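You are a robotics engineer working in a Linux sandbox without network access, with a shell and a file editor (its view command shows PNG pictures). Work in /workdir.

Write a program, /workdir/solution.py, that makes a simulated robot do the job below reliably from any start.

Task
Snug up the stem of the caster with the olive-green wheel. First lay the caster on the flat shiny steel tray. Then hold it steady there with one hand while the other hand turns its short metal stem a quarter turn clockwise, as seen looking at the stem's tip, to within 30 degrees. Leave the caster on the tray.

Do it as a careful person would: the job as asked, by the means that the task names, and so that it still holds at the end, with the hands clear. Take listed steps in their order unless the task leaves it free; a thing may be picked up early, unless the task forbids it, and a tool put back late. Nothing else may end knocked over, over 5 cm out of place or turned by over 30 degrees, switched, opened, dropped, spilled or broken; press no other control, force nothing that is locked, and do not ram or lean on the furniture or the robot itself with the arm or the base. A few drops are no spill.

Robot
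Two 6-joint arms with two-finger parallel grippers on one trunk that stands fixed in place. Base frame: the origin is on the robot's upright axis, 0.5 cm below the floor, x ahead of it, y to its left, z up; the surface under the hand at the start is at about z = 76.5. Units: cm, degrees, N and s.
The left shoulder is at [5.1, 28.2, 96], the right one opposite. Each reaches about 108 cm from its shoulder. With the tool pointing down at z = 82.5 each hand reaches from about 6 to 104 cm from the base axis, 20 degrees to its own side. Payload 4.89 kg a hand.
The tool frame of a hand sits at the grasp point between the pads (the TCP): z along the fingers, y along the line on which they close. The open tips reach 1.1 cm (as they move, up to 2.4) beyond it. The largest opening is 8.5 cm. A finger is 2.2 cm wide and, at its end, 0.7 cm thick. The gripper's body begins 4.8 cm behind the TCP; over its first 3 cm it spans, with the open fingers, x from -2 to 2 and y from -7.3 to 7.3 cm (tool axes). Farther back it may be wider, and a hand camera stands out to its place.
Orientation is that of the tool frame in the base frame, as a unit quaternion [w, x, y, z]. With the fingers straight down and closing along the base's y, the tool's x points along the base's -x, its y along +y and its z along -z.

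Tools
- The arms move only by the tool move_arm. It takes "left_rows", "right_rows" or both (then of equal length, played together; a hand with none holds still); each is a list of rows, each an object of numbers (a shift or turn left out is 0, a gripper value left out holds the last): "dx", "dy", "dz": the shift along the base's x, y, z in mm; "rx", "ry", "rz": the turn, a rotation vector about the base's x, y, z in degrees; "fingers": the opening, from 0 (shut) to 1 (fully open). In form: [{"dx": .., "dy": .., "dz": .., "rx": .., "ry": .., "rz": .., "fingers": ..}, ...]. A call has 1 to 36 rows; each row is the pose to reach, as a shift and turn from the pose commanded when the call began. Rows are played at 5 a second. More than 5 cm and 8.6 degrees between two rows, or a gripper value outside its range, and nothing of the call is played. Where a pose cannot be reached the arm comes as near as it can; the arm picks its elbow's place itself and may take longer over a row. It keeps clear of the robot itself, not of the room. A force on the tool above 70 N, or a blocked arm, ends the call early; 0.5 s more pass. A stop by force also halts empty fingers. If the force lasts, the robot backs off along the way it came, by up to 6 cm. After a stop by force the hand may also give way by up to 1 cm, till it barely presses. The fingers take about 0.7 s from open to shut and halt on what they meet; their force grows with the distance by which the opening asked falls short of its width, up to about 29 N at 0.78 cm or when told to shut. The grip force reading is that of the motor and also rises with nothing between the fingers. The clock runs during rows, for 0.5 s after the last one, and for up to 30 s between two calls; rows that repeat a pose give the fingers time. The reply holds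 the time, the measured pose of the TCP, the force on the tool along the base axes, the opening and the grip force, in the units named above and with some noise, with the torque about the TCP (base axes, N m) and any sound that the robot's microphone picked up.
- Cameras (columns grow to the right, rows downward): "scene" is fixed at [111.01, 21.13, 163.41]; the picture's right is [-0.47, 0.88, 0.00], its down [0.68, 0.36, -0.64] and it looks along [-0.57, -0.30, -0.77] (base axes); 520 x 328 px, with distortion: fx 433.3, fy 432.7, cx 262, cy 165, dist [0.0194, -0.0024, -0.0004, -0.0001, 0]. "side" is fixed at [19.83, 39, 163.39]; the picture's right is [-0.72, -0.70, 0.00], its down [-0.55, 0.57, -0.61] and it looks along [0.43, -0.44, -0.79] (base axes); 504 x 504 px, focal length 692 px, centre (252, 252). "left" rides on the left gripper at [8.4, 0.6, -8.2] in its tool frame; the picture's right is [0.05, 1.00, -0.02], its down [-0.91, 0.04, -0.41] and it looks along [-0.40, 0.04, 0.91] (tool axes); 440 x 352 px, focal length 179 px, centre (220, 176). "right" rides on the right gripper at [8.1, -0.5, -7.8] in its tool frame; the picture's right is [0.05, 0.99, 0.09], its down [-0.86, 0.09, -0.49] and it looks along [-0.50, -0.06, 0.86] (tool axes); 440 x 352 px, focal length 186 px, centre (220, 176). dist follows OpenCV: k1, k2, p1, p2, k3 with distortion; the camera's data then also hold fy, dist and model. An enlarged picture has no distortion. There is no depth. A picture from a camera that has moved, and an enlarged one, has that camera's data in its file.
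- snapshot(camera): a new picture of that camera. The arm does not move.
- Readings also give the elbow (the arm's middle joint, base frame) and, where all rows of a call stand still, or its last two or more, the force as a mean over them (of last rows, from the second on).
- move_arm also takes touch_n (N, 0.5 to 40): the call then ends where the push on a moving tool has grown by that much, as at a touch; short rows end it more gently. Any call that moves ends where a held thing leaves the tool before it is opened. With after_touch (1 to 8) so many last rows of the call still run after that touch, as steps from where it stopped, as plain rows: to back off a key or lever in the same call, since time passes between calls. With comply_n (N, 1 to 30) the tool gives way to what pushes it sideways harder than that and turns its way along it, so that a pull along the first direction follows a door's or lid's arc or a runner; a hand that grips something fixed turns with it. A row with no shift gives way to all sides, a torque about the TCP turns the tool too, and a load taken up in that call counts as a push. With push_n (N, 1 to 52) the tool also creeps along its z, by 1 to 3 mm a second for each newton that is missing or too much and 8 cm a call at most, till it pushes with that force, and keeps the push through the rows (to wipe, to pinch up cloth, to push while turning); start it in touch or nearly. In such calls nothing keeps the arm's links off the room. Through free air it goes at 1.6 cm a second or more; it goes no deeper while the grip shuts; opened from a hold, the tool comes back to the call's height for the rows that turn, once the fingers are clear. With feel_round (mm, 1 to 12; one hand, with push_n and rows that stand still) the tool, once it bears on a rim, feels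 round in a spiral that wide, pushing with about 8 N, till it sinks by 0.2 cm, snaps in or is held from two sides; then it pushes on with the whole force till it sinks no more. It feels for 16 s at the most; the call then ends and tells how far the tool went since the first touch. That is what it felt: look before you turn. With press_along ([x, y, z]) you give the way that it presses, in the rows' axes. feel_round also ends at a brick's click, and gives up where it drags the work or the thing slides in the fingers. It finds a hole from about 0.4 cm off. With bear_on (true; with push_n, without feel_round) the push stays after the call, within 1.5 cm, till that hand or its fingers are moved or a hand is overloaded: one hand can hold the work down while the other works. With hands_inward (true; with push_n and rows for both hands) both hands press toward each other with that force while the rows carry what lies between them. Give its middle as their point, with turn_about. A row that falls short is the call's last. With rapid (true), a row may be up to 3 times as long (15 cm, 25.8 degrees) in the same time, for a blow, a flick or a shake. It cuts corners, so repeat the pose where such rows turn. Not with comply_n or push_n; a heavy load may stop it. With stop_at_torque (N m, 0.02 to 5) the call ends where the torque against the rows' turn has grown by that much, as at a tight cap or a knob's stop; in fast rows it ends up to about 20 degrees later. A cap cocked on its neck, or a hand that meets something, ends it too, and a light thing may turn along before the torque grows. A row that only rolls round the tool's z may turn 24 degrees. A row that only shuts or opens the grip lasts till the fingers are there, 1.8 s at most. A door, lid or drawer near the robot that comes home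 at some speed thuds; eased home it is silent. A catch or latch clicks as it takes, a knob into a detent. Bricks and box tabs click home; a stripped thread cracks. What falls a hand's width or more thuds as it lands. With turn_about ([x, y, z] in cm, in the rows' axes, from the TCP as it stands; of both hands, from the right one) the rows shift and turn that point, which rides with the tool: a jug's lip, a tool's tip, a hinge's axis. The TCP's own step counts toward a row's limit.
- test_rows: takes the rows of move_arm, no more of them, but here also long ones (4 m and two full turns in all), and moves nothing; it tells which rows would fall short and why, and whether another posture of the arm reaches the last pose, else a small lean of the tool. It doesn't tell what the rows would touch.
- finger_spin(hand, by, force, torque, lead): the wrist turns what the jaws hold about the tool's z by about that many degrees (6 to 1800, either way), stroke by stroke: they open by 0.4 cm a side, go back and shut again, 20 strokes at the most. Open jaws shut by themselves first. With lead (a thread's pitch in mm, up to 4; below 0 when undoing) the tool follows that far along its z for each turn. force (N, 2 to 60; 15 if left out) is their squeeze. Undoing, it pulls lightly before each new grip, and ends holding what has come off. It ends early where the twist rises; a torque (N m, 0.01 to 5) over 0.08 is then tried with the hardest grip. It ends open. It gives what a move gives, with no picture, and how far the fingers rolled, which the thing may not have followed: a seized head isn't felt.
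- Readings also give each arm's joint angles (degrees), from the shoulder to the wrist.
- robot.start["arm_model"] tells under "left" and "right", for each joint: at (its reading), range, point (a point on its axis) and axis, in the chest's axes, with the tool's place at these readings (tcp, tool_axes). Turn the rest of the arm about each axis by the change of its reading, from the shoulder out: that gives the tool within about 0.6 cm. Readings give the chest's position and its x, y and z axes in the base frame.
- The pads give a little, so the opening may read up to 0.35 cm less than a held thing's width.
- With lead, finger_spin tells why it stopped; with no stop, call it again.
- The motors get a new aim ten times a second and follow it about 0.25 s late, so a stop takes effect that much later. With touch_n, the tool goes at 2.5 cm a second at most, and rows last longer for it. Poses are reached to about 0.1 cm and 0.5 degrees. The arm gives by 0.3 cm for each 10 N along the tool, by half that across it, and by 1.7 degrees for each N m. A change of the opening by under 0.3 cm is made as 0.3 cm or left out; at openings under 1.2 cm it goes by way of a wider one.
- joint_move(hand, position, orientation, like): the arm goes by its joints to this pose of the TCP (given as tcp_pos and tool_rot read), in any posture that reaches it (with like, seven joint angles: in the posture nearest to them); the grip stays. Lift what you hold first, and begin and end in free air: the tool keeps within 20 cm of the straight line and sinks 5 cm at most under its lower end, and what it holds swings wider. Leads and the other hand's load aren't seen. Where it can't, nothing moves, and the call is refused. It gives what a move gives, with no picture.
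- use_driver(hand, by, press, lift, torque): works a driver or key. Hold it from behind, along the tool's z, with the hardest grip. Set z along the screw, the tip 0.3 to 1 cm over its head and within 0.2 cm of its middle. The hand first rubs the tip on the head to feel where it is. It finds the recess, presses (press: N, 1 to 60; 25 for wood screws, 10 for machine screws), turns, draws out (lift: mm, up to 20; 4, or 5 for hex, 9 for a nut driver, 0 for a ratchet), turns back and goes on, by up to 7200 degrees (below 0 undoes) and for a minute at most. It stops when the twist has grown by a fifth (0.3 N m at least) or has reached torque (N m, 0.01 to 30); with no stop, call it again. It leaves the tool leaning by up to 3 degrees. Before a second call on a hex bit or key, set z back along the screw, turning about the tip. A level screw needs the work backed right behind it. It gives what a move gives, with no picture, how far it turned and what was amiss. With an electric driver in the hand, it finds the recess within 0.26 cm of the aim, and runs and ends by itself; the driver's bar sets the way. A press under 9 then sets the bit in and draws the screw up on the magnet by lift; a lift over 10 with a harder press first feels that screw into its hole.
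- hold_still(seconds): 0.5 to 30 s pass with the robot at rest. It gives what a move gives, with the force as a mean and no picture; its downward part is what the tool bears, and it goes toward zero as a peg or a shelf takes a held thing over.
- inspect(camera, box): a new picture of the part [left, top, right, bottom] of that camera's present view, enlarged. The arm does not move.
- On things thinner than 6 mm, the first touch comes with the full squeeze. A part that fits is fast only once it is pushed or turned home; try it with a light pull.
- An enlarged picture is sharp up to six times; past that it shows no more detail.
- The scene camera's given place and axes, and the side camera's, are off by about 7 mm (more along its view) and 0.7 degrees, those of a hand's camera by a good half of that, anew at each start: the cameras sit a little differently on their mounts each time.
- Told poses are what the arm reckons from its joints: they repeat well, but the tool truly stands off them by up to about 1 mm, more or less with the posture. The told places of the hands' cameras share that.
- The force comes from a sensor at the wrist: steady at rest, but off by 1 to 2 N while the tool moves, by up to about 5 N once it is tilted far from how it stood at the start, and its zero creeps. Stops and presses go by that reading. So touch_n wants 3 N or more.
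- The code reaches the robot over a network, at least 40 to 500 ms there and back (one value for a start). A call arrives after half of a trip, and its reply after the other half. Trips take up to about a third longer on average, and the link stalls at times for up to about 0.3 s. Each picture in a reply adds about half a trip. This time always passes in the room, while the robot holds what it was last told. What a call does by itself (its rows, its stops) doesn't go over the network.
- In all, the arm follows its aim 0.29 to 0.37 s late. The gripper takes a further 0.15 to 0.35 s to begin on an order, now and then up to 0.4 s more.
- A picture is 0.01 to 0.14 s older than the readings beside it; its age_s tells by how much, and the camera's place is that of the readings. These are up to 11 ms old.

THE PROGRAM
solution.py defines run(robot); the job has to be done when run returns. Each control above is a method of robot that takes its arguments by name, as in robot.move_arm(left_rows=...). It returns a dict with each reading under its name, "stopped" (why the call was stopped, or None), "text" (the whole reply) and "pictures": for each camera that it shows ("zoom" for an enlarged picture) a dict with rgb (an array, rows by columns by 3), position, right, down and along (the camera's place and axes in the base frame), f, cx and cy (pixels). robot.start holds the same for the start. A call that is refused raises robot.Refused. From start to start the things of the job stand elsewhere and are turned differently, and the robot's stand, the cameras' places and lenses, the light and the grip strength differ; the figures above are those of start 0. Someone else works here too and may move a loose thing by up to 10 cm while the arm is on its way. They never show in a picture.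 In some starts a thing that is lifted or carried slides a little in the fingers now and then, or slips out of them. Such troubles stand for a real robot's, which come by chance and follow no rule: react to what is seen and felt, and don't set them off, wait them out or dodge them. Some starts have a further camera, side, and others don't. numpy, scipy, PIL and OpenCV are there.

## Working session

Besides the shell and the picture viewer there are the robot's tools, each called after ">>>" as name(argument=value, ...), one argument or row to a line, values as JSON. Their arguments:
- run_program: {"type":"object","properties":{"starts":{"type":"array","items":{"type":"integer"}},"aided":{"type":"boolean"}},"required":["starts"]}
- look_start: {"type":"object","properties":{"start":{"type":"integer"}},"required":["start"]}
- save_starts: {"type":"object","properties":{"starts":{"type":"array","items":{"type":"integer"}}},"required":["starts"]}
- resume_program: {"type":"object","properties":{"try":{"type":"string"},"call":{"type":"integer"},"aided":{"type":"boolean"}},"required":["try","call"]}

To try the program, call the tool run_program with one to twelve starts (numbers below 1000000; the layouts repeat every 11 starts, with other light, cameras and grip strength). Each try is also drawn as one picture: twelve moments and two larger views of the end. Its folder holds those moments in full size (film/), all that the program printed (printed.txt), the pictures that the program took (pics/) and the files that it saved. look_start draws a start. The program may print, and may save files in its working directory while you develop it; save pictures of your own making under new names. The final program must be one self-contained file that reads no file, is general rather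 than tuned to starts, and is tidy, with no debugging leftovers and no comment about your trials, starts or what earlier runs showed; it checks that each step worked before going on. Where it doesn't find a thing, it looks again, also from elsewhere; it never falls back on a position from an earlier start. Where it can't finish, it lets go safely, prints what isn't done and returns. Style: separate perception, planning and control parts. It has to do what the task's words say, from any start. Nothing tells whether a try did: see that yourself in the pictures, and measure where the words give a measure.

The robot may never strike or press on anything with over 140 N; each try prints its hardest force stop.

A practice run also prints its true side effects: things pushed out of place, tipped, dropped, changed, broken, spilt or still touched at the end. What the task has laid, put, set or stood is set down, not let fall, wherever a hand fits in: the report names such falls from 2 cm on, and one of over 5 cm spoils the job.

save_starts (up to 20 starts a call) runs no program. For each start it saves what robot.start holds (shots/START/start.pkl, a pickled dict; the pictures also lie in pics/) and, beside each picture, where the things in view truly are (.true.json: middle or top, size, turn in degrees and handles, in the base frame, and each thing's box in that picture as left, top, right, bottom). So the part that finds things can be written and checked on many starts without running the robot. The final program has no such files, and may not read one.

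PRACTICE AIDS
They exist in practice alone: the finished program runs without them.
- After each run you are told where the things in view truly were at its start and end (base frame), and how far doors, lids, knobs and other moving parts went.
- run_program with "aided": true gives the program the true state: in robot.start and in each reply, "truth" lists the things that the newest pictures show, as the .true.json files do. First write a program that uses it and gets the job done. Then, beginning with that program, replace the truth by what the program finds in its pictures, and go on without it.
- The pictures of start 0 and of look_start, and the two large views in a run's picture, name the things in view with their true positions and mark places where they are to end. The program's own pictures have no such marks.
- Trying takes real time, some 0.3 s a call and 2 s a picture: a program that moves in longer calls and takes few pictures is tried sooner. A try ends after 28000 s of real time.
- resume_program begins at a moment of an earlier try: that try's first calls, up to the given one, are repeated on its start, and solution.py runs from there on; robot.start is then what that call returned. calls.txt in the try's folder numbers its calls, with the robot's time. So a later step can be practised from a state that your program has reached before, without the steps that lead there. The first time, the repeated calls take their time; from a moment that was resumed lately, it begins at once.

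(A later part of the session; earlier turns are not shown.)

```bash
cd /workdir && ls -la . src dev tmp runs && cat src/0_geometry.py src/1_perception.py
```

```text
.:
total 68
drwxr-xr-x  9 agent agent  4096 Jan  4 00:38 .
drwxr-xr-x 22 root  root   4096 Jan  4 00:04 ..
drwxr-xr-x  2 agent agent  4096 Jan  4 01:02 dev
drwxr-xr-x  2 agent agent  4096 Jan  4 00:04 pics
drwxr-xr-x 11 agent agent  4096 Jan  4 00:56 runs
drwxr-xr-x 22 agent agent  4096 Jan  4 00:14 shots
-rw-r--r--  1 agent agent 31578 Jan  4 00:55 solution.py
drwxr-xr-x  2 agent agent  4096 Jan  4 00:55 src
drwxr-xr-x  3 agent agent  4096 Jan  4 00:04 start0
drwxr-xr-x  2 agent agent  4096 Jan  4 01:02 tmp

dev:
total 36
drwxr-xr-x 2 agent agent 4096 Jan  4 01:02 .
drwxr-xr-x 9 agent agent 4096 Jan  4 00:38 ..
-rw-r--r-- 1 agent agent 2416 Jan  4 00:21 base.py
-rw-r--r-- 1 agent agent 4281 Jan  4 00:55 collect.py
-rw-r--r-- 1 agent agent 1058 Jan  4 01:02 lib.py
-rw-r--r-- 1 agent agent  532 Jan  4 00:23 mont.py
-rw-r--r-- 1 agent agent  456 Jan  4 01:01 showlog.py
-rw-r--r-- 1 agent agent 1193 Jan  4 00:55 spy.py

runs:
total 44
drwxr-xr-x 11 agent agent 4096 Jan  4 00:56 .
drwxr-xr-x  9 agent agent 4096 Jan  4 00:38 ..
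drwxr-xr-x  4 agent agent 4096 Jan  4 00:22 002_start0
drwxr-xr-x  4 agent agent 4096 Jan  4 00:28 003_start0
drwxr-xr-x  4 agent agent 4096 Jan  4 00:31 004_start0
drwxr-xr-x  4 agent agent 4096 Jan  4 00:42 005_start0
drwxr-xr-x  4 agent agent 4096 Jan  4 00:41 005_start13
drwxr-xr-x  4 agent agent 4096 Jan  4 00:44 006_start0
drwxr-xr-x  4 agent agent 4096 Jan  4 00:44 006_start13
drwxr-xr-x  4 agent agent 4096 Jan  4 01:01 007_start11
drwxr-xr-x  4 agent agent 4096 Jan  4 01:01 007_start19

src:
total 40
drwxr-xr-x 2 agent agent  4096 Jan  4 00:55 .
drwxr-xr-x 9 agent agent  4096 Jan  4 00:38 ..
-rw-r--r-- 1 agent agent  7952 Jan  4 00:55 0_geometry.py
-rw-r--r-- 1 agent agent  1561 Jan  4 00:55 1_perception.py
-rw-r--r-- 1 agent agent 11267 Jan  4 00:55 2_planning.py
-rw-r--r-- 1 agent agent  5324 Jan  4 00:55 3_body.py

tmp:
total 4792
drwxr-xr-x 2 agent agent    4096 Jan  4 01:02 .
drwxr-xr-x 9 agent agent    4096 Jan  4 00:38 ..
-rw-r--r-- 1 agent agent   27297 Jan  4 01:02 all.py
-rw-r--r-- 1 agent agent     402 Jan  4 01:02 g.py
-rw-r--r-- 1 agent agent 1639464 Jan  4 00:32 m.png
-rw-r--r-- 1 agent agent 3206307 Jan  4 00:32 m2.png
-rw-r--r-- 1 agent agent    1218 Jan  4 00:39 plan_diag.py
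-rw-r--r-- 1 agent agent    1839 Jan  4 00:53 plan_test.py
-rw-r--r-- 1 agent agent     772 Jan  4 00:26 rect.py
-rw-r--r-- 1 agent agent     853 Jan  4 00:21 tab.py
"""Lay the olive-wheeled caster on the steel tray, hold it there with one hand
and turn its stem a quarter turn clockwise with the other.

Lengths are in cm, angles in degrees, forces in N.  Poses are 4 x 4 matrices in
the robot's base frame.  The parts: geometry, perception, planning, control.
"""
import itertools
from collections import namedtuple

import cv2
import numpy as np
from numpy.linalg import inv, norm
from scipy import ndimage
from scipy.spatial.transform import Rotation

# =============================================================================
# Geometry: poses, and the shapes of the caster, the tray and the arms
# =============================================================================

HANDS = ("left", "right")
AXES = dict(zip("xyz", np.eye(3)))
UP = AXES["z"]
NOMINAL_TABLE = 76.5

# The caster's frame: origin in the wheel's middle, x toward the stem's tip, z up.
# A caster that lies on its other side has a pose with y mirrored.
AXLE_HEIGHT = 3.0
WHEEL_RADIUS, WHEEL_FACE = 5.75, 1.5
LEG_HEADING, LEG_WIDTH = 27.0, 3.45
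CROWN_RADIUS, CROWN_WIDTH = 3.0, 5.53
STEM_Y, STEM_RADIUS, STEM_TIP = 3.15, 1.05, 12.8
BOLT_X, BOLT_LENGTH = 11.6, 4.2
CASTER_MIDDLE = np.array([3.5, 1.2, 0.0])

# The tray's frame: origin in the middle of its underside, x along its length.
TRAY_HALF = np.array([14.0, 7.0])
TRAY_WALL, TRAY_FLOOR, TRAY_RIM = 0.2, 0.2, 1.1

MIRROR = np.diag([1.0, -1.0, 1.0, 1.0])


def unit(vectors):
    return vectors / np.maximum(norm(vectors, axis=-1, keepdims=True), 1e-9)


def rigid(turn=(0, 0, 0), move=(0, 0, 0)):
    """The pose with this rotation vector and this position."""
    pose = np.eye(4)
    pose[:3, :3] = Rotation.from_rotvec(np.radians(turn)).as_matrix()
    pose[:3, 3] = move
    return pose


def shift(x=0.0, y=0.0, z=0.0):
    return rigid(move=(x, y, z))


def spin(axis, angle):
    return rigid(turn=AXES[axis] * angle)


def place(pose, points):
    """Points of the pose's own frame, in the frame that the pose is given in."""
    return np.asarray(points, float) @ pose[:3, :3].T + pose[:3, 3]


def unmirrored(pose):
    return pose @ MIRROR if np.linalg.det(pose) < 0 else pose


def heading_of(pose):
    return np.degrees(np.arctan2(pose[1, 0], pose[0, 0]))


def tilt_of(pose):
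    return np.degrees(np.arccos(np.clip(pose[2, 2], -1, 1)))


def turn_between(start, end):
    """The rotation vector, in base axes, that takes one pose's axes to another's."""
    return np.degrees(Rotation.from_matrix(end[:3, :3] @ start[:3, :3].T).as_rotvec())


def apart(one, other, points):
    """How far these points of a thing move, at most, between two of its poses."""
    return norm(place(one, points) - place(other, points), axis=-1).max()


def wrap(angle, period=360.0):
    return (angle + period / 2) % period - period / 2


def line(start, end, count):
    return np.linspace(np.array(start, float), np.array(end, float), count)


def circle(centre, radius, axis, count, first=0.0, last=360.0):
    """Points on a circle about a coordinate axis, and their tangents."""
    k = "xyz".index(axis)
    one, two = np.eye(3)[(k + 1) % 3], np.eye(3)[(k + 2) % 3]
    angles = np.radians(np.linspace(first, last, count, endpoint=False))[:, None]
    radial = np.cos(angles) * one + np.sin(angles) * two
    return np.array(centre) + radius * radial, np.cross(AXES[axis], radial)


def room_in_tray(tray, points):
    """How far inside the tray's wall the outermost of the points lies."""
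    return (TRAY_HALF - TRAY_WALL - np.abs(place(inv(tray), points)[:, :2])).min()


FINGERS_DOWN = spin("y", 180)
FORK_OUTLINE = np.vstack([circle((0, 0, 0), 1.4, "z", 8)[0],
                          [(6.3, 6.2, 0), (9.0, 6.2, 0), (9.0, 0.1, 0)]])
CASTER_OUTLINE = np.vstack([circle((0, 0, 0), WHEEL_RADIUS, "z", 24)[0], FORK_OUTLINE,
                            [(12.2, 1.0, 0), (12.2, 5.3, 0), (STEM_TIP, 2.1, 0), (STEM_TIP, 4.2, 0)]])
TRAY_CORNERS = np.array([(1, 1, 0), (-1, 1, 0), (-1, -1, 0), (1, -1, 0)]) * np.r_[TRAY_HALF, 0]


def finger_balls(tool, gap):
    """The fingers and their links as balls (x, y, z, radius)."""
    splay = gap / 2 - 0.55
    tip = np.sqrt(5.75 ** 2 - splay ** 2) - 3.3
    finger = np.vstack([line((x, gap / 2 + 0.4, tip - 0.4, 0.8), (x, gap / 2 + 0.9, tip - 4.5, 1.2), 7)
                        for x in (-0.7, 0.7)]
                       + [line((0, gap / 2 + 2, tip - 5, 1.9), (0, y, -8, 2.4), 4) for y in (1.3, 6)])
    balls = np.vstack([finger, finger * (1, -1, 1, 1)])
    return np.c_[place(tool, balls[:, :3]), balls[:, 3]]


Posture = namedtuple("Posture", "balls roll slack")


class Arm:
    """An arm's kinematics, elbow up, and its body as balls (x, y, z, radius)."""

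    HAND_BALLS = np.array(
        [(0, 0, z, 4.1) for z in (-12, -16, -20, -23, -26)]
        + [(0, y, -7.2, 2.6) for y in (-4.6, -1.5, 1.5, 4.6)]
        + [(0, y, -3.4, 1.9) for y in (-3.9, 3.9)]
        + [(-3.8, 0, -9.7, 2.4), (5.5, 0, -10.3, 1.5), (8.4, 0, -9.2, 2.4)])

    def __init__(self, model, chest):
        points, axes = np.array(model["point"]), np.array(model["axis"])
        self.base = points[0] + chest
        self.aside = (points - points[0]) @ axes[1]
        planar = points - self.aside[:, None] * axes[1]
        self.upper, self.fore = norm(planar[3] - planar[1]), norm(planar[4] - planar[3])
        self.wrist_link = abs((points[6] - points[5]) @ axes[5])
        self.hand_length = abs((np.array(model["tcp"]) - points[5]) @ axes[6])
        self.roll_limit = min(np.abs(model["range"][6]))

    def _wrist(self, position, along):
        """The wrist's centre, the normal of the arm's plane and the way of the wrist's link."""
        wrist = position - self.hand_length * along
        x, y, _ = wrist - self.base
        heading = np.arctan2(y, x) - np.arcsin(np.clip(self.aside[5] / np.hypot(x, y), -1, 1))
        side = np.array([-np.sin(heading), np.cos(heading), 0.0])
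        return wrist, side, unit(np.cross(along, side))

    def roll(self, pose):
        """The last joint's angle at this pose of the tool."""
        link = self._wrist(pose[:3, 3], pose[:3, 2])[2]
        return np.degrees(np.arctan2(link @ pose[:3, 1], -link @ pose[:3, 0]))

    def pose(self, position, along, roll):
        """The tool's pose with its z along this way and the last joint at this angle."""
        link = self._wrist(position, along)[2]
        pose = shift(*position)
        pose[:3, :3] = np.column_stack([-link, np.cross(link, along), along])
        return pose @ spin("z", roll)

    def posture(self, pose):
        """The arm's body at this pose, and its slack: below 0 it is out of reach."""
        wrist, side, link = self._wrist(pose[:3, 3], pose[:3, 2])
        knuckle = wrist - self.wrist_link * link
        span = knuckle - self.aside[5] * side - self.base
        reach, way = norm(span), unit(span)
        foot = min((self.upper ** 2 - self.fore ** 2 + reach ** 2) / (2 * reach), self.upper)
        elbow = self.base + foot * way + np.sqrt(self.upper ** 2 - foot ** 2) * np.cross(way, side)
        inner, outer = self.aside[1] * side, self.aside[3] * side
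        fore_end = self.base + span + outer
        limbs = [(wrist - 4 * link, knuckle - 1.5 * link, 3, 4.3),
                 (knuckle, fore_end + 2 * unit(fore_end - knuckle), 5, 4.3),
                 (fore_end, elbow + outer, 10, 4.3),
                 (elbow + outer, elbow + inner, 3, 6.5),
                 (elbow + inner, self.base + inner, 7, 6.2)]
        balls = [np.c_[place(pose, self.HAND_BALLS[:, :3]), self.HAND_BALLS[:, 3]]]
        balls += [line([*start, radius], [*end, radius], count) for start, end, count, radius in limbs]
        roll = self.roll(pose)
        bend = np.degrees(np.arccos(min(abs(pose[:3, 2] @ side), 1.0)))
        slack = min(self.upper + self.fore - 0.7 - reach, reach - 18,
                    (self.roll_limit - 3 - abs(roll)) / 3, (bend - 20) / 3)
        return Posture(np.vstack(balls), roll, slack)


# =============================================================================
# Perception: what the pictures say about the table, the tray and the caster
# =============================================================================

def camera_pose(picture):
    pose = shift(*picture["position"])
    axes = np.column_stack([picture["right"], picture["down"], picture["along"]])
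    pose[:3, :3] = Rotation.from_matrix(axes).as_matrix()
    return pose


class View:
    """A picture without distortion, its camera's pose, and the part of it that the robot hides."""

    def __init__(self, picture, correction, balls):
        self.pose = camera_pose(picture) @ correction
        self.focal = np.array([picture["f"], picture.get("fy", picture["f"])])
        self.centre = np.array([picture["cx"], picture["cy"]]) - 0.5
        rgb = np.ascontiguousarray(picture["rgb"], np.uint8)
        if picture.get("dist") is not None:
            lens = np.vstack([np.c_[np.diag(self.focal), self.centre], (0, 0, 1)])
            maps = cv2.initUndistortRectifyMap(lens, np.array(picture["dist"], float), None, lens,
                                               rgb.shape[1::-1], cv2.CV_32FC1)
            rgb = cv2.remap(rgb, *maps, cv2.INTER_LINEAR, borderMode=cv2.BORDER_REPLICATE)
        self.rgb = rgb
        self.size = np.array(rgb.shape[1::-1])

    def project(self, points, pose=None):
        seen = place(inv(self.pose if pose is None else pose), points)
        return self.centre + self.focal * seen[..., :2] / np.maximum(seen[..., 2:], 0.05)
```

```bash
cd /workdir && cat src/2_planning.py src/3_body.py
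```

```text
# =============================================================================
# Planning: grips, paths, and where on the tray both hands have room to work
# =============================================================================

QUARTER_TURN = 90.0
HOVER = 6.0             # how far short of its grip a hand waits and looks
CARRY_LIFT = 2.8

# Ranges of angles about the stem for the turning hand to swing in, the favoured one first.
SWINGS = ((-30, 32), (-22, 24), (-10, 36), (-34, 14), (-40, 4), (-40, 36))

# What reaches lower than the tray's rim: the fork, and the fingers that swing about the stem.
LOW_OUTLINE = np.vstack([FORK_OUTLINE, [(BOLT_X + x, STEM_Y + y, 0) for x in (-1.2, 1.2) for y in (-2.4, 2.4)]])

# Which hand does what, how far each leans away from the other, and the swing.
Stance = namedtuple("Stance", "holder hold_lean turner turn_lean swing margin cost")
# A swing from start to end, with the gap to be felt, the opening to go in with, and the bolt's angle after it.
Stroke = namedtuple("Stroke", "start end width opening bolt")


def other_hand(side):
    return HANDS[1 - HANDS.index(side)]


def carry_grip(caster):
    """From above, across the fork's crown, with the hand's camera over the wheel."""
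    return unmirrored(caster @ shift(7.15, 3.42, 0.3) @ FINGERS_DOWN)


def hold_grip(caster, lean):
    """Across the fork's upper leg, with the fingertips on the wheel's face."""
    tips = spin("z", LEG_HEADING) @ shift(3.0, 0, WHEEL_FACE + 1.1 * abs(np.sin(np.radians(lean))))
    return unmirrored(caster @ tips @ spin("y", -lean) @ FINGERS_DOWN @ shift(z=-2.0))


def stem_grip(caster, lean, swing, back=0.0):
    """Across the stem at its bolt, swung clockwise about it as seen facing its tip."""
    stem = unmirrored(caster @ shift(BOLT_X, STEM_Y))
    return stem @ spin("x", -swing) @ spin("y", lean) @ spin("x", 180) @ shift(z=-1.6 - back)


def next_stroke(bolt, goal, swing):
    """The stroke that takes the bolt's angle (clockwise from level) nearest to the goal.

    The stem lies too low for a hand to come at it end on, so the hand swings over it, with
    the pads either on the bolt's ends or on the shank.  Pads that close on the shank push
    the bolt on until it stands within 15 degrees of the fingers' line.
    """
    options = []
    for start in range(swing[0], swing[1] + 1):
        skew = wrap(bolt - start, 180)
        if abs(skew) <= 12:
            width, pushed = BOLT_LENGTH, 0.0
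        elif abs(skew) >= 45:
            width, pushed = 2 * STEM_RADIUS, np.sign(skew) * max(75 - abs(skew), 0)
        else:
            continue
        end = np.clip(start + goal - bolt - pushed, *swing)
        opening = max(width, BOLT_LENGTH * np.cos(np.radians(abs(skew) - 14))) + 1.3
        stroke = Stroke(start, end, width, opening, bolt + pushed + end - start)
        options.append((abs(goal - stroke.bolt) + 0.1 * abs(pushed) + 0.01 * max(abs(start), abs(end)), stroke))
    return min(options)[1]


def swings_for(bolt, goal):
    """The swings in which a few strokes take the bolt to the goal."""
    def left_over(swing):
        angle = bolt
        for _ in range(3):
            angle = next_stroke(angle, goal, swing).bolt
        return abs(goal - angle)

    least = min(map(left_over, SWINGS))
    return [swing for swing in SWINGS if left_over(swing) <= least + 3]


def outward(side):
    return 1 if side == "left" else -1


def parked(side, table):
    """High at the hand's own side, out of the other's way, with its camera on the work."""
    return shift(44, 42 * outward(side), table + 36) @ spin("z", -40 * outward(side)) @ FINGERS_DOWN


def seat_margins(caster, tray):
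    """Room to the tray's wall: for what reaches below its rim, and for the whole caster."""
    return room_in_tray(tray, place(caster, LOW_OUTLINE)), room_in_tray(tray, place(caster, CASTER_OUTLINE))


def seats(tray, mirrored):
    """Poses of the caster lying on the tray: at every heading, in the middle and toward each end."""
    for heading in range(0, 360, 6):
        turned = spin("z", heading) @ (MIRROR if mirrored else np.eye(4))
        whole, low = place(turned, CASTER_OUTLINE), place(turned, LOW_OUTLINE)
        middles = [(points.min(axis=0) + points.max(axis=0)) / 2 for points in (whole, low)]
        play = TRAY_HALF[0] - np.ptp(whole[:, 0]) / 2 - 1.8
        for along, across in itertools.product((0, -play, play), np.linspace(middles[0][1], middles[1][1], 4)):
            yield tray @ shift(along - middles[0][0], -across, TRAY_FLOOR + AXLE_HEIGHT) @ turned


def glide(arm, start, end, count=40):
    """Poses on a straight way, rolled the way round that the last joint allows."""
    rolls = np.linspace(arm.roll(start), arm.roll(end), count)
    return [arm.pose(position, along, roll) for position, along, roll in zip(
        line(start[:3, 3], end[:3, 3], count), unit(line(start[:3, 2], end[:3, 2], count)), rolls)]


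def gap_between(balls, others):
    distances = norm(balls[:, None, :3] - others[None, :, :3], axis=-1)
    return (distances - balls[:, None, 3] - others[None, :, 3]).min()


def worry(*margins):
    """A cost that grows steeply as any margin runs out."""
    return sum(np.exp(-max(margin, -20.0)) for margin in margins)


class Planner:
    """Chooses poses and paths that keep the arms off each other and off what stands about."""

    CORNER, CELLS = np.array([0.0, -90.0]), (130, 180, 45)

    def __init__(self, arms, table, clutter):
        self.arms, self.table = arms, table
        solid = np.zeros(self.CELLS, bool)
        solid[0, 0, 0] = True
        solid[self._cells(clutter)] = True
        solid = np.logical_or.accumulate(solid[:, :, ::-1], axis=2)[:, :, ::-1]
        self.free = ndimage.distance_transform_edt(~solid)

    def _cells(self, points):
        cells = np.rint(points - np.r_[self.CORNER, self.table]).astype(int)
        return tuple(np.clip(cells, 0, np.array(self.CELLS) - 1).T)

    def clearance(self, balls):
        return (self.free[self._cells(balls[:, :3])] - balls[:, 3]).min()

    def sweep(self, side, poses):
        """All that an arm takes up at these poses, and its least margin there."""
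        postures = [self.arms[side].posture(pose) for pose in poses]
        balls = np.vstack([posture.balls for posture in postures])
        limbs = balls[balls[:, 3] > 4]
        return balls, min(min(posture.slack for posture in postures), self.clearance(balls) - 1.0,
                          (limbs[:, 2] - limbs[:, 3]).min() - self.table - 2.0)

    def viewpoint(self, side, mount, target, distance, roll, slant):
        """A pose of the hand that has its camera see the target clear of the fingers.

        The last joint's roll and the view's slant from upright are wishes; the nearest
        pose with room for the arm is given, or None.
        """
        arm = self.arms[side]
        sight = mount[:3, :3] @ unit(np.array([0, -0.16, 1]))
        natural = np.degrees(np.arctan2(-sight[0], sight[2]))
        wishes = itertools.product(range(-160, 161, 20), (0, 15, 30, 45))
        for turn, tip in sorted(wishes, key=lambda wish: abs(wish[0] - roll) + 2 * abs(wish[1] - slant)):
            pose = arm.pose(target, -UP, turn) @ spin("y", natural - tip)
            pose[:3, 3] = target - pose[:3, :3] @ (mount[:3, 3] + distance * sight)
            if self.sweep(side, [pose])[1] > 1.5 and self.clearance(np.r_[pose[:3, 3], 6][None]) > 0:
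                return pose
        return None

    def stance(self, caster, swings):
        """The best way for the two hands to work on a caster that lies so."""
        stances = []
        for holder in HANDS:
            turner = other_hand(holder)
            holds = []
            for lean in (0, 10, 20, 30):
                grip = hold_grip(caster, lean)
                balls, margin = self.sweep(holder, [grip])
                holds.append((lean, balls, min(margin, self.sweep(holder, [shift(z=HOVER) @ grip])[1])))
            for lean, (rank, swing) in itertools.product((10, 20, 30, 40), enumerate(swings)):
                balls, margin = self.sweep(turner, [stem_grip(caster, lean, angle, back)
                                                    for angle in np.linspace(*swing, 4) for back in (0, HOVER)])
                for hold_lean, hold_balls, hold_margin in holds:
                    margins = (margin, hold_margin, gap_between(balls, hold_balls) - 1.5)
                    habit = 0.002 * (abs(hold_lean - 10) + abs(lean - 20)) + 0.02 * rank
                    stances.append(Stance(holder, hold_lean, turner, lean, swing,
                                          min(margins), worry(*margins) + habit))
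        return min(stances, key=lambda stance: stance.cost)

    def seat(self, caster, tray, swings, carriers=HANDS):
        """The hand to carry the caster with and the pose on the tray to lay it in, or None."""
        options = []
        for side in carriers:
            pick = carry_grip(caster)
            pick_margin = self.sweep(side, [pick, shift(z=HOVER) @ pick])[1]
            for seat in seats(tray, mirrored=np.linalg.det(caster) < 0):
                needed, whole = seat_margins(seat, tray)
                grip = carry_grip(seat)
                margin = self.sweep(side, [grip, shift(z=HOVER) @ grip])[1]
                if min(pick_margin, margin, needed - 0.6) > 0:
                    twist = abs(self.arms[side].roll(grip) - self.arms[side].roll(pick))
                    off_centre = norm(place(inv(tray) @ seat, CASTER_MIDDLE)[:2])
                    habit = 0.5 * max(1.0 - whole, 0) + 0.0005 * twist + 0.01 * off_centre
                    options.append((worry(pick_margin, margin, 2.5 * needed) + habit, side, seat))
        best_cost, best = np.inf, None
        for cost, side, seat in sorted(options, key=lambda option: option[0]):
            if cost >= best_cost:
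                break
            stance = self.stance(seat, swings)
            if stance.margin > 0 and cost + stance.cost < best_cost:
                best_cost, best = cost + stance.cost, (side, seat)
        return best

    def carry_path(self, side, caster, seat):
        """The caster's poses on the lowest clear way from where it hangs to above its seat."""
        arm = self.arms[side]
        grips = glide(arm, carry_grip(caster), carry_grip(seat))
        turn = sum(turn_between(one, two)[2] for one, two in zip(grips, grips[1:]))
        start, end = place(caster, CASTER_MIDDLE), place(seat, CASTER_MIDDLE)
        shares = np.linspace(0, 1, 41)
        underside = CASTER_OUTLINE - AXLE_HEIGHT * UP

        def way(lift, window):
            return [shift(*(start + share * (end - start))[:2], end[2] + lift)
                    @ spin("z", np.interp(share, window, (-turn, 0))) @ shift(*-end) @ seat for share in shares]

        def room(path):
            points = np.vstack([place(pose, underside) for pose in path])
            return min(self.clearance(np.c_[points, np.zeros(len(points))]), 4.0)

        for lift in np.arange(CARRY_LIFT, 25, 1.5):
            path = max((way(lift, window) for window in ((0, 1), (0, 0.5), (0.25, 0.75), (0.5, 1))), key=room)
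            if room(path) >= min(1.0, room(path[:1]), room(path[-1:])):
                break
        return path


# =============================================================================
# Control: the robot's moves and readings
# =============================================================================

class Unfinished(Exception):
    """A step of the job could not be done."""


# The most that a row may shift and turn.
BRISK, STEADY, GENTLE = (4.5, 8.0), (2.5, 6.0), (0.6, 3.0)
FULL_OPENING = 8.5
ROW_KEYS = ("dx", "dy", "dz", "rx", "ry", "rz")


class Body:
    """The robot's controls in terms of poses, with its latest readings."""

    ROWS_PER_LEG = 19

    def __init__(self, robot):
        self.robot, self.reading = robot, robot.start
        chest = np.array(robot.start["chest position"])
        self.arms = {side: Arm(robot.start["arm_model"][side], chest) for side in HANDS}
        self.cameras = list(robot.start["pictures"])
        self.corrections = {camera: np.eye(4) for camera in self.cameras}
        self.mounts = {side: inv(self.pose(side)) @ camera_pose(robot.start["pictures"][side]) for side in HANDS}

    def pose(self, side):
        pose = shift(*self.reading[side + "_tcp_pos"])
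        pose[:3, :3] = Rotation.from_quat(np.roll(self.reading[side + "_tool_rot"], -1)).as_matrix()
        return pose

    def gap(self, side):
        return self.reading[side + "_finger_gap"]

    def force(self, side):
        """The force on the tool, as a mean at rest."""
        self.reading = self.robot.hold_still(seconds=0.5)
        return np.array(self.reading[side + "_wrist_force"])

    def _balls(self):
        return np.vstack([balls for side in HANDS for balls in (
            self.arms[side].posture(self.pose(side)).balls, finger_balls(self.pose(side), self.gap(side)))])

    def view(self, camera):
        picture = self.robot.snapshot(camera=camera)["pictures"][camera]
        return View(picture, self.corrections[camera], self._balls())

    def close_up(self, camera, points, border):
        """An enlarged view of these points and so many cm around them."""
        whole = View(self.robot.start["pictures"][camera], np.eye(4), np.empty((0, 4)))
        if camera in HANDS:
            whole.pose = self.pose(camera) @ self.mounts[camera] @ self.corrections[camera]
        around = np.vstack([np.eye(3), -np.eye(3)]) * border
        pixels = np.clip(whole.project((points[:, None] + around).reshape(-1, 3)), 0, whole.size)
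        half = whole.size * np.clip((np.ptp(pixels, axis=0) / whole.size).max(), 1 / 6, 1) / 2
        middle = np.clip((pixels.min(axis=0) + pixels.max(axis=0)) / 2, half, whole.size - half)
        box = [int(round(edge)) for edge in (*(middle - half), *(middle + half))]
        picture = self.robot.inspect(camera=camera, box=box)["pictures"]["zoom"]
        return View(picture, self.corrections[camera], self._balls())

    def _play(self, side, rows, **stop):
        self.reading = self.robot.move_arm(**{side + "_rows": rows}, **stop)
        return self.reading["stopped"] is None

    def follow(self, side, path, pace, **stop):
        """Move as the path does from its first pose on, easing in and out; False if stopped on the way."""
        steps = [max(norm(two[:3, 3] - one[:3, 3]) / pace[0], norm(turn_between(one, two)) / pace[1], 1e-6)
                 for one, two in zip(path, path[1:])]
        marks = np.r_[0, np.cumsum(steps)]

        def at(mark):
            k = min(np.searchsorted(marks, mark, "right"), len(steps)) - 1
            share = (mark - marks[k]) / steps[k]
            pose = rigid(turn=share * turn_between(path[k], path[k + 1])) @ path[k]
            pose[:3, 3] = (1 - share) * path[k][:3, 3] + share * path[k + 1][:3, 3]
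            return pose

        ends = np.linspace(0, marks[-1], int(np.ceil(marks[-1] / self.ROWS_PER_LEG)) + 1)
        for first, last in zip(ends, ends[1:]):
            times = np.linspace(0, 1, int(np.ceil(1.5 * (last - first))) + 2)[1:]
            start, rows = at(first), []
            for pose in map(at, first + (last - first) * times ** 2 * (3 - 2 * times)):
                change = np.r_[10 * (pose[:3, 3] - start[:3, 3]), turn_between(start, pose)]
                rows.append(dict(zip(ROW_KEYS, change.tolist())))
            if not self._play(side, rows + rows[-1:] * 2, **stop):
                return False
        return True

    def go(self, side, goal, pace=BRISK, **stop):
        """Move straight to the pose; False if the hand was stopped or fell short of it."""
        for _ in range(2):
            if not self.follow(side, glide(self.arms[side], self.pose(side), goal), pace, **stop):
                return False
            here = self.pose(side)
            distance, angle = norm(here[:3, 3] - goal[:3, 3]), norm(turn_between(here, goal))
            if distance < 0.2 and angle < 1.0:
                break
        return distance < 0.5 and angle < 3.0

    def nudge(self, side, move, pace=GENTLE, **stop):
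        here = self.pose(side)
        return self.follow(side, [here, shift(*move) @ here], pace, **stop)

    def fingers(self, side, opening):
        """Bring the fingers to this opening and give the gap that they reach."""
        share = float(np.clip(opening / FULL_OPENING, 0, 1))
        if not self._play(side, [{"fingers": share}] * 3):
            self._play(side, [{"fingers": share}] * 3)
        return self.gap(side)
```

```bash
cd /workdir && cat dev/spy.py dev/collect.py dev/lib.py dev/showlog.py dev/mont.py; cat tmp/plan_test.py
```

```text
import pickle, time
class Spy:
    """Development only: records every reply."""
    def __init__(s, robot):
        s._r=robot; s.start=robot.start; s.Refused=robot.Refused; s.truth={}; s.log=[]; s.tag=''; s.last=robot.start; s._note('start',{},robot.start)
    def _note(s,name,k,r):
        for t in r.get('truth') or []: s.truth[t['name']]=t
        if 'left_tcp_pos' in r: s.last=r
        s.log.append(dict(name=name,tag=s.tag,args={a:b for a,b in k.items() if 'rows' not in a},side=[a[:-5] for a in k if 'rows' in a],
            reading={a:b for a,b in s.last.items() if a not in('pictures','truth')},pictures=r.get('pictures'),truth=dict(s.truth),fresh=[t['name'] for t in r.get('truth') or []]))
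        return r
    def __getattr__(s,name):
        return lambda **k: s._note(name,k,getattr(s._r,name)(**k))
    def dump(s): pickle.dump(s.log,open('log.pkl','wb'))
def true_caster(T):
    W=np.array(T['caster wheel']['centre']); S=np.array(T['caster stem']['centre'])
    d=S-W
    return shift(*W)@spin('z',np.degrees(np.arctan2(d[1],d[0])-np.arctan2(3.15,10.05)))
def true_tray(T):
    t=T.get('steel tray inside')
    return shift(*t['top'])@shift(z=-.2)@spin('z',t['yaw']+90)

def run(robot):
    spy=Spy(robot)
    try: work(spy)
    finally: spy.dump()
def work(spy):
    b=Body(spy); T=spy.truth
    def show(tag,h):
        r=b.reading; c=T['swivel caster']
        print(tag,h,r['t'],'F',r[h+'_wrist_force'],'gap',r[h+'_finger_gap'],'stem',T['caster stem']['now'],c['centre'],c['yaw'],c['tilt'],(r['stopped'] or '')[:70])
    def go(h,p,*a,**k):
        if not b.go(h,p,*a,**k): print('SHORT',spy.tag,(b.pose(h)[:3,3]-p[:3,3]).round(1),b.reading['stopped'])
    spy.tag='survey'
    for h in HANDS: go(h,shift(50,30*outward(h),NOMINAL_TABLE+36)@FINGERS_DOWN)
    for h in HANDS:
        for dx,dy in ((0,0),(6,0),(0,6)):
            go(h,shift(50+dx,(30+dy)*outward(h),NOMINAL_TABLE+36)@FINGERS_DOWN); b.view(h)
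    spy.tag='park'
    for h in HANDS: go(h,parked(h,NOMINAL_TABLE))
    for c in b.cameras: b.view(c)
    C=true_caster(T); table=C[2,3]-3
    pts=[]
    for n,t in T.items():
        if 'size' in t and 'centre' in t and 'caster' not in n and 'tray' not in n:
            g=np.array([(x,y,0) for x in np.linspace(-.5,.5,50) for y in np.linspace(-.5,.5,50)])*t['size']
            pts.append(place(shift(*t['centre'][:2],table+t['size'][2]+(1.5 if 'slide' in n else 0))@spin('z',t['yaw']),g))
    P=Planner(b.arms,table,np.vstack(pts))
    def look(h):
        b.view(h); C=true_caster(T); b.close_up(h,place(C,CASTER_OUTLINE),2.5); return true_caster(T)
    for h in HANDS:
        spy.tag='calib'
        for roll,slant in ((-80,0),(0,45),(80,0)):
            go(h,P.viewpoint(h,b.mounts[h],place(C,CASTER_MIDDLE),26,roll,slant)); C=look(h)
        spy.tag='tray'
        vp=P.viewpoint(h,b.mounts[h],true_tray(T)[:3,3],38,0,15)
        if vp is not None: go(h,vp); b.view(h); b.close_up(h,place(true_tray(T),TRAY_CORNERS),3)
        go(h,parked(h,table))
    tray=true_tray(T); sw=swings_for(0,90)
    h,seat=P.seat(C,tray,sw)
    spy.tag='hover'
    for i in range(3):
        go(h,shift(z=HOVER+5)@carry_grip(C)); go(h,shift(z=HOVER)@carry_grip(C)); C2=look(h); d=apart(C,C2,CASTER_OUTLINE); C=C2
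        if d<.4: break
    go(h,carry_grip(C),GENTLE,touch_n=6); b.fingers(h,0); show('grip',h)
    spy.tag='held'; b.view(h)
    path=P.carry_path(h,C,seat)
    b.nudge(h,(0,0,path[0][2,3]-C[2,3]+.3)); b.force(h); b.view(h); show('lift',h)
    ok=b.follow(h,[carry_grip(p) for p in path],STEADY); b.view(h); show('carried',h)
    spy.tag='watch'; b.view(other_hand(h)); b.close_up(other_hand(h),place(tray,TRAY_CORNERS),10); b.close_up('scene',place(tray,TRAY_CORNERS),10)
    b.nudge(h,(0,0,seat[2,3]-path[-1][2,3]-.8),touch_n=9); b.force(h); show('down',h)
    b.fingers(h,7.5); b.nudge(h,(0,0,HOVER),STEADY); b.fingers(h,8.5)
    spy.tag='laid'; look(h)
    go(h,P.viewpoint(h,b.mounts[h],place(seat,CASTER_MIDDLE),26,b.arms[h].roll(b.pose(h)),0)); C=look(h); show('laid',h)
    st=P.stance(C,sw); print(h,st,np.round(seat_margins(C,true_tray(T)),1))
    if h!=st.holder: go(h,parked(h,table))
    h=st.holder; g=hold_grip(C,st.hold_lean)
    spy.tag='hold'
    go(h,shift(z=HOVER)@g); b.fingers(h,5.5); look(h)
    go(h,shift(z=1)@g,GENTLE,touch_n=4); b.nudge(h,(0,0,-1.6),(.25,3),touch_n=3); print('touch',(b.pose(h)[2,3]-g[2,3]).round(2))
    b.fingers(h,0); b.force(h); b.view(h); show('hold',h)
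    t=st.turner; bolt=-T['caster stem']['now']; spy.tag='stem'
    def stemlook():
        b.close_up(t,place(true_caster(T),[(9,STEM_Y,0),(12,STEM_Y,0)]),4); return true_caster(T)
    go(t,stem_grip(C,st.turn_lean,0,HOVER+8)); go(t,stem_grip(C,st.turn_lean,0,HOVER)); b.view(t); C=stemlook()
    for i in range(3):
        if abs(bolt-90)<6: break
        k=next_stroke(bolt,90,st.swing)
        go(t,stem_grip(C,st.turn_lean,k.start,4)); b.fingers(t,k.opening)
        go(t,stem_grip(C,st.turn_lean,k.start),GENTLE,touch_n=5); b.fingers(t,0); show(' g',t)
        b.follow(t,[stem_grip(C,st.turn_lean,a) for a in np.linspace(k.start,k.end,20)],GENTLE); show(' a',t)
        b.fingers(t,b.gap(t)+.9); go(t,stem_grip(C,st.turn_lean,k.end,4),STEADY); go(t,stem_grip(C,st.turn_lean,0,HOVER)); b.fingers(t,7); C=stemlook(); bolt=-T['caster stem']['now']
    go(t,stem_grip(C,st.turn_lean,0,HOVER+8)); go(t,parked(t,table))
    b.fingers(h,5.5); b.nudge(h,(0,0,HOVER),STEADY); spy.tag='end'; look(h); go(h,parked(h,table)); show('end',h)
import pickle,glob,sys,os,time,json
sys.path.insert(0,'/workdir/dev')
from mont import mont
exec(compile(''.join(open(f).read() for f in sorted(glob.glob('/workdir/src/*.py'))+['/workdir/dev/spy.py']),'/workdir/tmp/all.py','exec'))
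open('/workdir/tmp/all.py','w').write(''.join(open(f).read() for f in sorted(glob.glob('/workdir/src/*.py'))+['/workdir/dev/spy.py']))
class Replay:
    def __init__(s,run):
        s.L=pickle.load(open(run+'/log.pkl','rb'))
        s.start=dict(s.L[0]['reading'],pictures=s.L[0]['pictures'])
        s.body=Body(s)
    def at(s,i):
        s.body.reading=s.L[i]['reading']; return s.body
    def cam(s,i): return s.L[i]['args']['camera']
    def view(s,i,cam=None):
        e=s.L[i]; b=s.at(i); cam=cam or s.cam(i)
        return View(e['pictures'].get('zoom') or e['pictures'][cam],b.corrections[cam],b._balls())
    def find(s,tag=None,name=None,cam=None):
        return [i for i,e in enumerate(s.L) if i and e['pictures'] and tag in (None,e['tag']) and name in (None,e['name']) and cam in (None,e['args'].get('camera'))]
import pickle,sys
L=pickle.load(open(sys.argv[1]+'/log.pkl','rb'))
a=int(sys.argv[2]) if len(sys.argv)>2 else 0; b=int(sys.argv[3]) if len(sys.argv)>3 else 999
for i,e in enumerate(L):
    if not a<=i<=b: continue
    r=e['reading']
    if e['side']:
        h=e['side'][0]; print(i,e['tag'],h,r['t'],r[h+'_tcp_pos'],r[h+'_joint angles'],'F',r[h+'_wrist_force'],r[h+'_finger_gap'],(r['stopped'] or '')[:90])
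    else: print(i,e['tag'],e['name'],e['args'])
import sys
from PIL import Image
def mont(files,out='/workdir/tmp/m.png',cols=3,w=520):
    ims=[Image.open(f).convert('RGB') if isinstance(f,str) else Image.fromarray(f) for f in files]
    ims=[i.resize((w,int(i.height*w/i.width)),Image.BICUBIC) for i in ims]
    h=max(i.height for i in ims); rows=(len(ims)+cols-1)//cols
    W=Image.new('RGB',(w*cols,h*rows))
    for k,i in enumerate(ims): W.paste(i,(w*(k%cols),h*(k//cols)))
    W.save(out)
if __name__=='__main__': mont(sys.argv[3:],cols=int(sys.argv[1]),w=int(sys.argv[2]))
import json,glob,pickle,time,sys
exec(open('src/0_geometry.py').read()+open('src/2_planning.py').read())
def truth(s):
    T={}
    for k in (s+11,s):
      for f in glob.glob(f'shots/{k}/pics/*.true.json'):
        for t in json.load(open(f))['things']: T[t['name']]=t
    return T
for s in range(11):
    T=truth(s); d=pickle.load(open(f'shots/{s}/start.pkl','rb'))
    arms={h:Arm(d['arm_model'][h],np.array(d['chest position'])) for h in HANDS}
    W=T['caster wheel']['centre']; table=W[2]-3
    C=shift(*W)@spin('z',T['swivel caster']['yaw']+90)
    t=T.get('steel tray') or T['steel tray inside']; c=t.get('centre') or t['top']
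    tray=shift(c[0],c[1],table)@spin('z',t['yaw']+90)
    pts=[]
    for n,t in T.items():
        if 'size' in t and 'centre' in t and 'caster' not in n and 'tray' not in n:
            g=np.array([(x,y,0) for x in np.linspace(-.5,.5,50) for y in np.linspace(-.5,.5,50)])*t['size']
            pts.append(place(shift(*t['centre'][:2],table+t['size'][2]+(1.5 if 'slide' in n else 0))@spin('z',t['yaw']),g))
    t0=time.time()
    P=Planner(arms,table,np.vstack(pts))
    carrier=min(HANDS,key=lambda h:max(norm((p[:3,3]-arms[h].base)[:2]) for p in (C,tray)))
    seat=P.seat(C,tray)
    if seat is None: print(s,'none'); continue
    carrier,seat=seat
    st=P.stance(seat); path=P.carry_path(carrier,C,seat)
    print(s,carrier,'tray',np.round(c[:2]),round(wrap(heading_of(tray),180)),'seat',seat[:2,3].round(1),round(heading_of(seat)),np.round(seat_margins(seat,tray),1),st[:5],round(st.margin,1),round(st.cost,2),'lift',round(path[0][2,3]-table-3,1),round(time.time()-t0,1))

for sw in SWINGS:
  for b0 in (0,20,-30,60):
    b=b0;o=[]
    for i in range(4):
        if abs(b-b0-90)<3: break
        k=next_stroke(b,b0+90,sw); b=k.bolt; o.append(tuple(round(float(x),1) for x in k))
    print(sw,b0,o)
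```

```bash
cd /workdir && python3 - <<'E'
import pickle
L=pickle.load(open('runs/007_start11/log.pkl','rb'))
for i,e in enumerate(L):
    t=e['reading'].get('text','')
    if e['side'] and 'out of reach' in t:
        print(i,e['tag'],t[:1500]); print([k for k in e['reading']]); break
print(L[0]['reading']['arm_model'])
E
grep -l test_rows runs/*/calls.txt; ls runs/007_start11 runs/007_start11/film; cat runs/007_start11/printed.txt | tail -40
```

```text
85 stem t: 195.7
left_tcp_pos: [56.94, -7.4, 93.98]
left_tool_rot: [0.293, 0.037, 0.954, 0.052]
left_wrist_force: [1.5, 0.2, -0.3]
left_torque: [-0.01, 0.25, 0.04]
left_finger_gap: 8.51
left_finger_force: 0.1
left_joint angles: [41.8, 29.9, 0.0, 96.1, 150.1, 115.7, 31.8]
left_elbow: [21.3, 27.38, 132.89]
left hand out of reach, approached as far as the arm can: row 18 (row 18: the arm would meet the other arm; short by 1.5 cm and 2.0 degrees)
right_tcp_pos: [77.95, -11.18, 83.0]
right_tool_rot: [0.026, 0.951, 0.298, -0.085]
right_wrist_force: [-1.7, -0.4, 6.4]
right_torque: [-0.06, 0.01, -0.01]
right_finger_gap: 3.49
right_finger_force: 43.8
right_joint angles: [14.4, 54.0, 0.0, 54.6, 99.0, 93.5, 159.9]
right_elbow: [39.1, -32.8, 121.01]
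left joints allow a turn about the tool's z of: [200.0, -140.0]
chest position: [-0.05, 0.01, 95.99]
chest axes: [[1.0, 0.0, 0.0002], [0.0, 1.0, 0.0], [-0.0002, 0.0, 1.0]]
['stopped', 'text', 't', 'left_tcp_pos', 'left_tool_rot', 'left_wrist_force', 'left_torque', 'left_finger_gap', 'left_finger_force', 'left_joint angles', 'left_elbow', 'left hand out of reach, approached as far as the arm can', 'right_tcp_pos', 'right_tool_rot', 'right_wrist_force', 'right_torque', 'right_finger_gap', 'right_finger_force', 'right_joint angles', 'right_elbow', "left joints allow a turn about the tool's z of", 'chest position', 'chest axes']
{'left': {'at': [2.19, 4.15, 0.0, 107.27, 111.41, 90.0, 2.25], 'range': [[-170.0, 170.0], [-95.0, 112.0], [0.0, 0.0], [2.0, 164.0], [-66.0, 273.0], [-170.0, 170.0], [-175.0, 175.0]], 'point': [[6.0, 42.0, 0.0], [5.47, 28.21, 0.0], [5.47, 28.21, 0.0], [9.04, 41.18, 42.39], [45.51, 39.79, 28.08], [45.03, 27.1, 28.08], [55.02, 26.72, 18.08]], 'axis': [[0.0, 0.0, -1.0], [0.0381, 0.9993, 0.0], [0.0, 0.0, 0.0], [0.0381, 0.9993, 0.0], [-0.0381, -0.9993, 0.0], [0.9993, -0.0381, 0.0], [0.0, 0.0001, 1.0]], 'slides': [False, False, False, False, False, False, False], 'tcp': [55.02, 26.72, 3.87], 'tool_axes': [[-1.0, -0.0012, 0.0], [-0.0012, 1.0, -0.0001], [0.0, -0.0001, -1.0]]}, 'right': {'at': [11.68, 2.21, 0.0, 93.91, 96.12, 90.0, 11.67], 'range': [[-170.0, 170.0], [-95.0, 112.0], [0.0, 0.0], [2.0, 164.0], [-66.0, 273.0], [-170.0, 170.0], [-175.0, 175.0]], 'point': [[6.0, -42.0, 0.0], [3.21, -28.49, 0.0], [3.21, -28.49, 0.0], [7.46, -40.98, 42.47], [45.63, -33.09, 38.29], [43.06, -20.66, 38.29], [52.85, -18.63, 28.29]], 'axis': [[0.0, 0.0, 1.0], [-0.2024, 0.9793, 0.0], [0.0, 0.0, 0.0], [-0.2024, 0.9793, 0.0], [0.2024, -0.9793, 0.0], [-0.9793, -0.2024, 0.0001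], [-0.0001, 0.0, -1.0]], 'slides': [False, False, False, False, False, False, False], 'tcp': [52.85, -18.63, 14.08], 'tool_axes': [[-1.0, -0.0001, 0.0001], [-0.0001, 1.0, 0.0], [-0.0001, 0.0, -1.0]]}}
runs/007_start11:
calls.txt
film
film.png
log.pkl
pics
printed.txt
solution.py

runs/007_start11/film:
00_0s.png
01_17s.png
02_34s.png
03_47s.png
04_65s.png
05_83s.png
06_115s.png
07_141s.png
08_171s.png
09_196s.png
10_235s.png
11_273s.png
grip left 117.0 F [-1.0, 2.5, -0.4] gap 5.5 stem 0.0 [52.6, 5.4, 78.8] 0.0 0 
lift left 122.4 F [-0.2, -0.1, -9.0] gap 5.5 stem -0.0 [52.6, 5.3, 81.9] 0.0 2 
carried left 141.1 F [-0.2, -0.2, -9.2] gap 5.5 stem 0.0 [76.9, -12.6, 81.9] 97.0 2 
down left 147.7 F [-0.2, 0.3, -6.2] gap 5.5 stem 0.0 [77.0, -12.6, 79.2] 97.0 2 
laid left 157.6 F [1.0, -0.3, -0.1] gap 8.51 stem -0.1 [76.9, -12.6, 79.0] 98.0 0 
left Stance(holder='right', hold_lean=10, turner='left', turn_lean=40, swing=(-22, 24), margin=np.float64(3.6111025509279777), cost=np.float64(0.11882803653263693)) [2.3 1.1]
touch 0.04
hold right 189.7 F [-1.3, 1.5, 6.0] gap 3.49 stem -0.1 [77.1, -12.7, 79.0] 100.0 0 
SHORT stem [-2.1  8.2  2.9] None
 g left 212.2 F [1.9, -0.6, 0.1] gap 4.35 stem 0.6 [77.1, -12.7, 79.0] 101.0 0 
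 a left 217.5 F [1.9, 2.8, 0.3] gap 4.32 stem -34.5 [77.1, -12.7, 79.0] 101.0 0 
 g left 237.5 F [0.0, -1.3, 1.5] gap 1.98 stem -54.1 [77.1, -12.7, 79.0] 101.0 0 
 a left 242.9 F [-1.3, -1.0, 1.9] gap 1.98 stem -91.0 [77.1, -12.7, 79.0] 100.0 0 
SHORT stem [ 15.5 -58.8 -20.9] None
end right 272.8 F [0.3, 0.2, -0.2] gap 5.5 stem -91.1 [77.1, -12.7, 79.0] 100.0 0 
```

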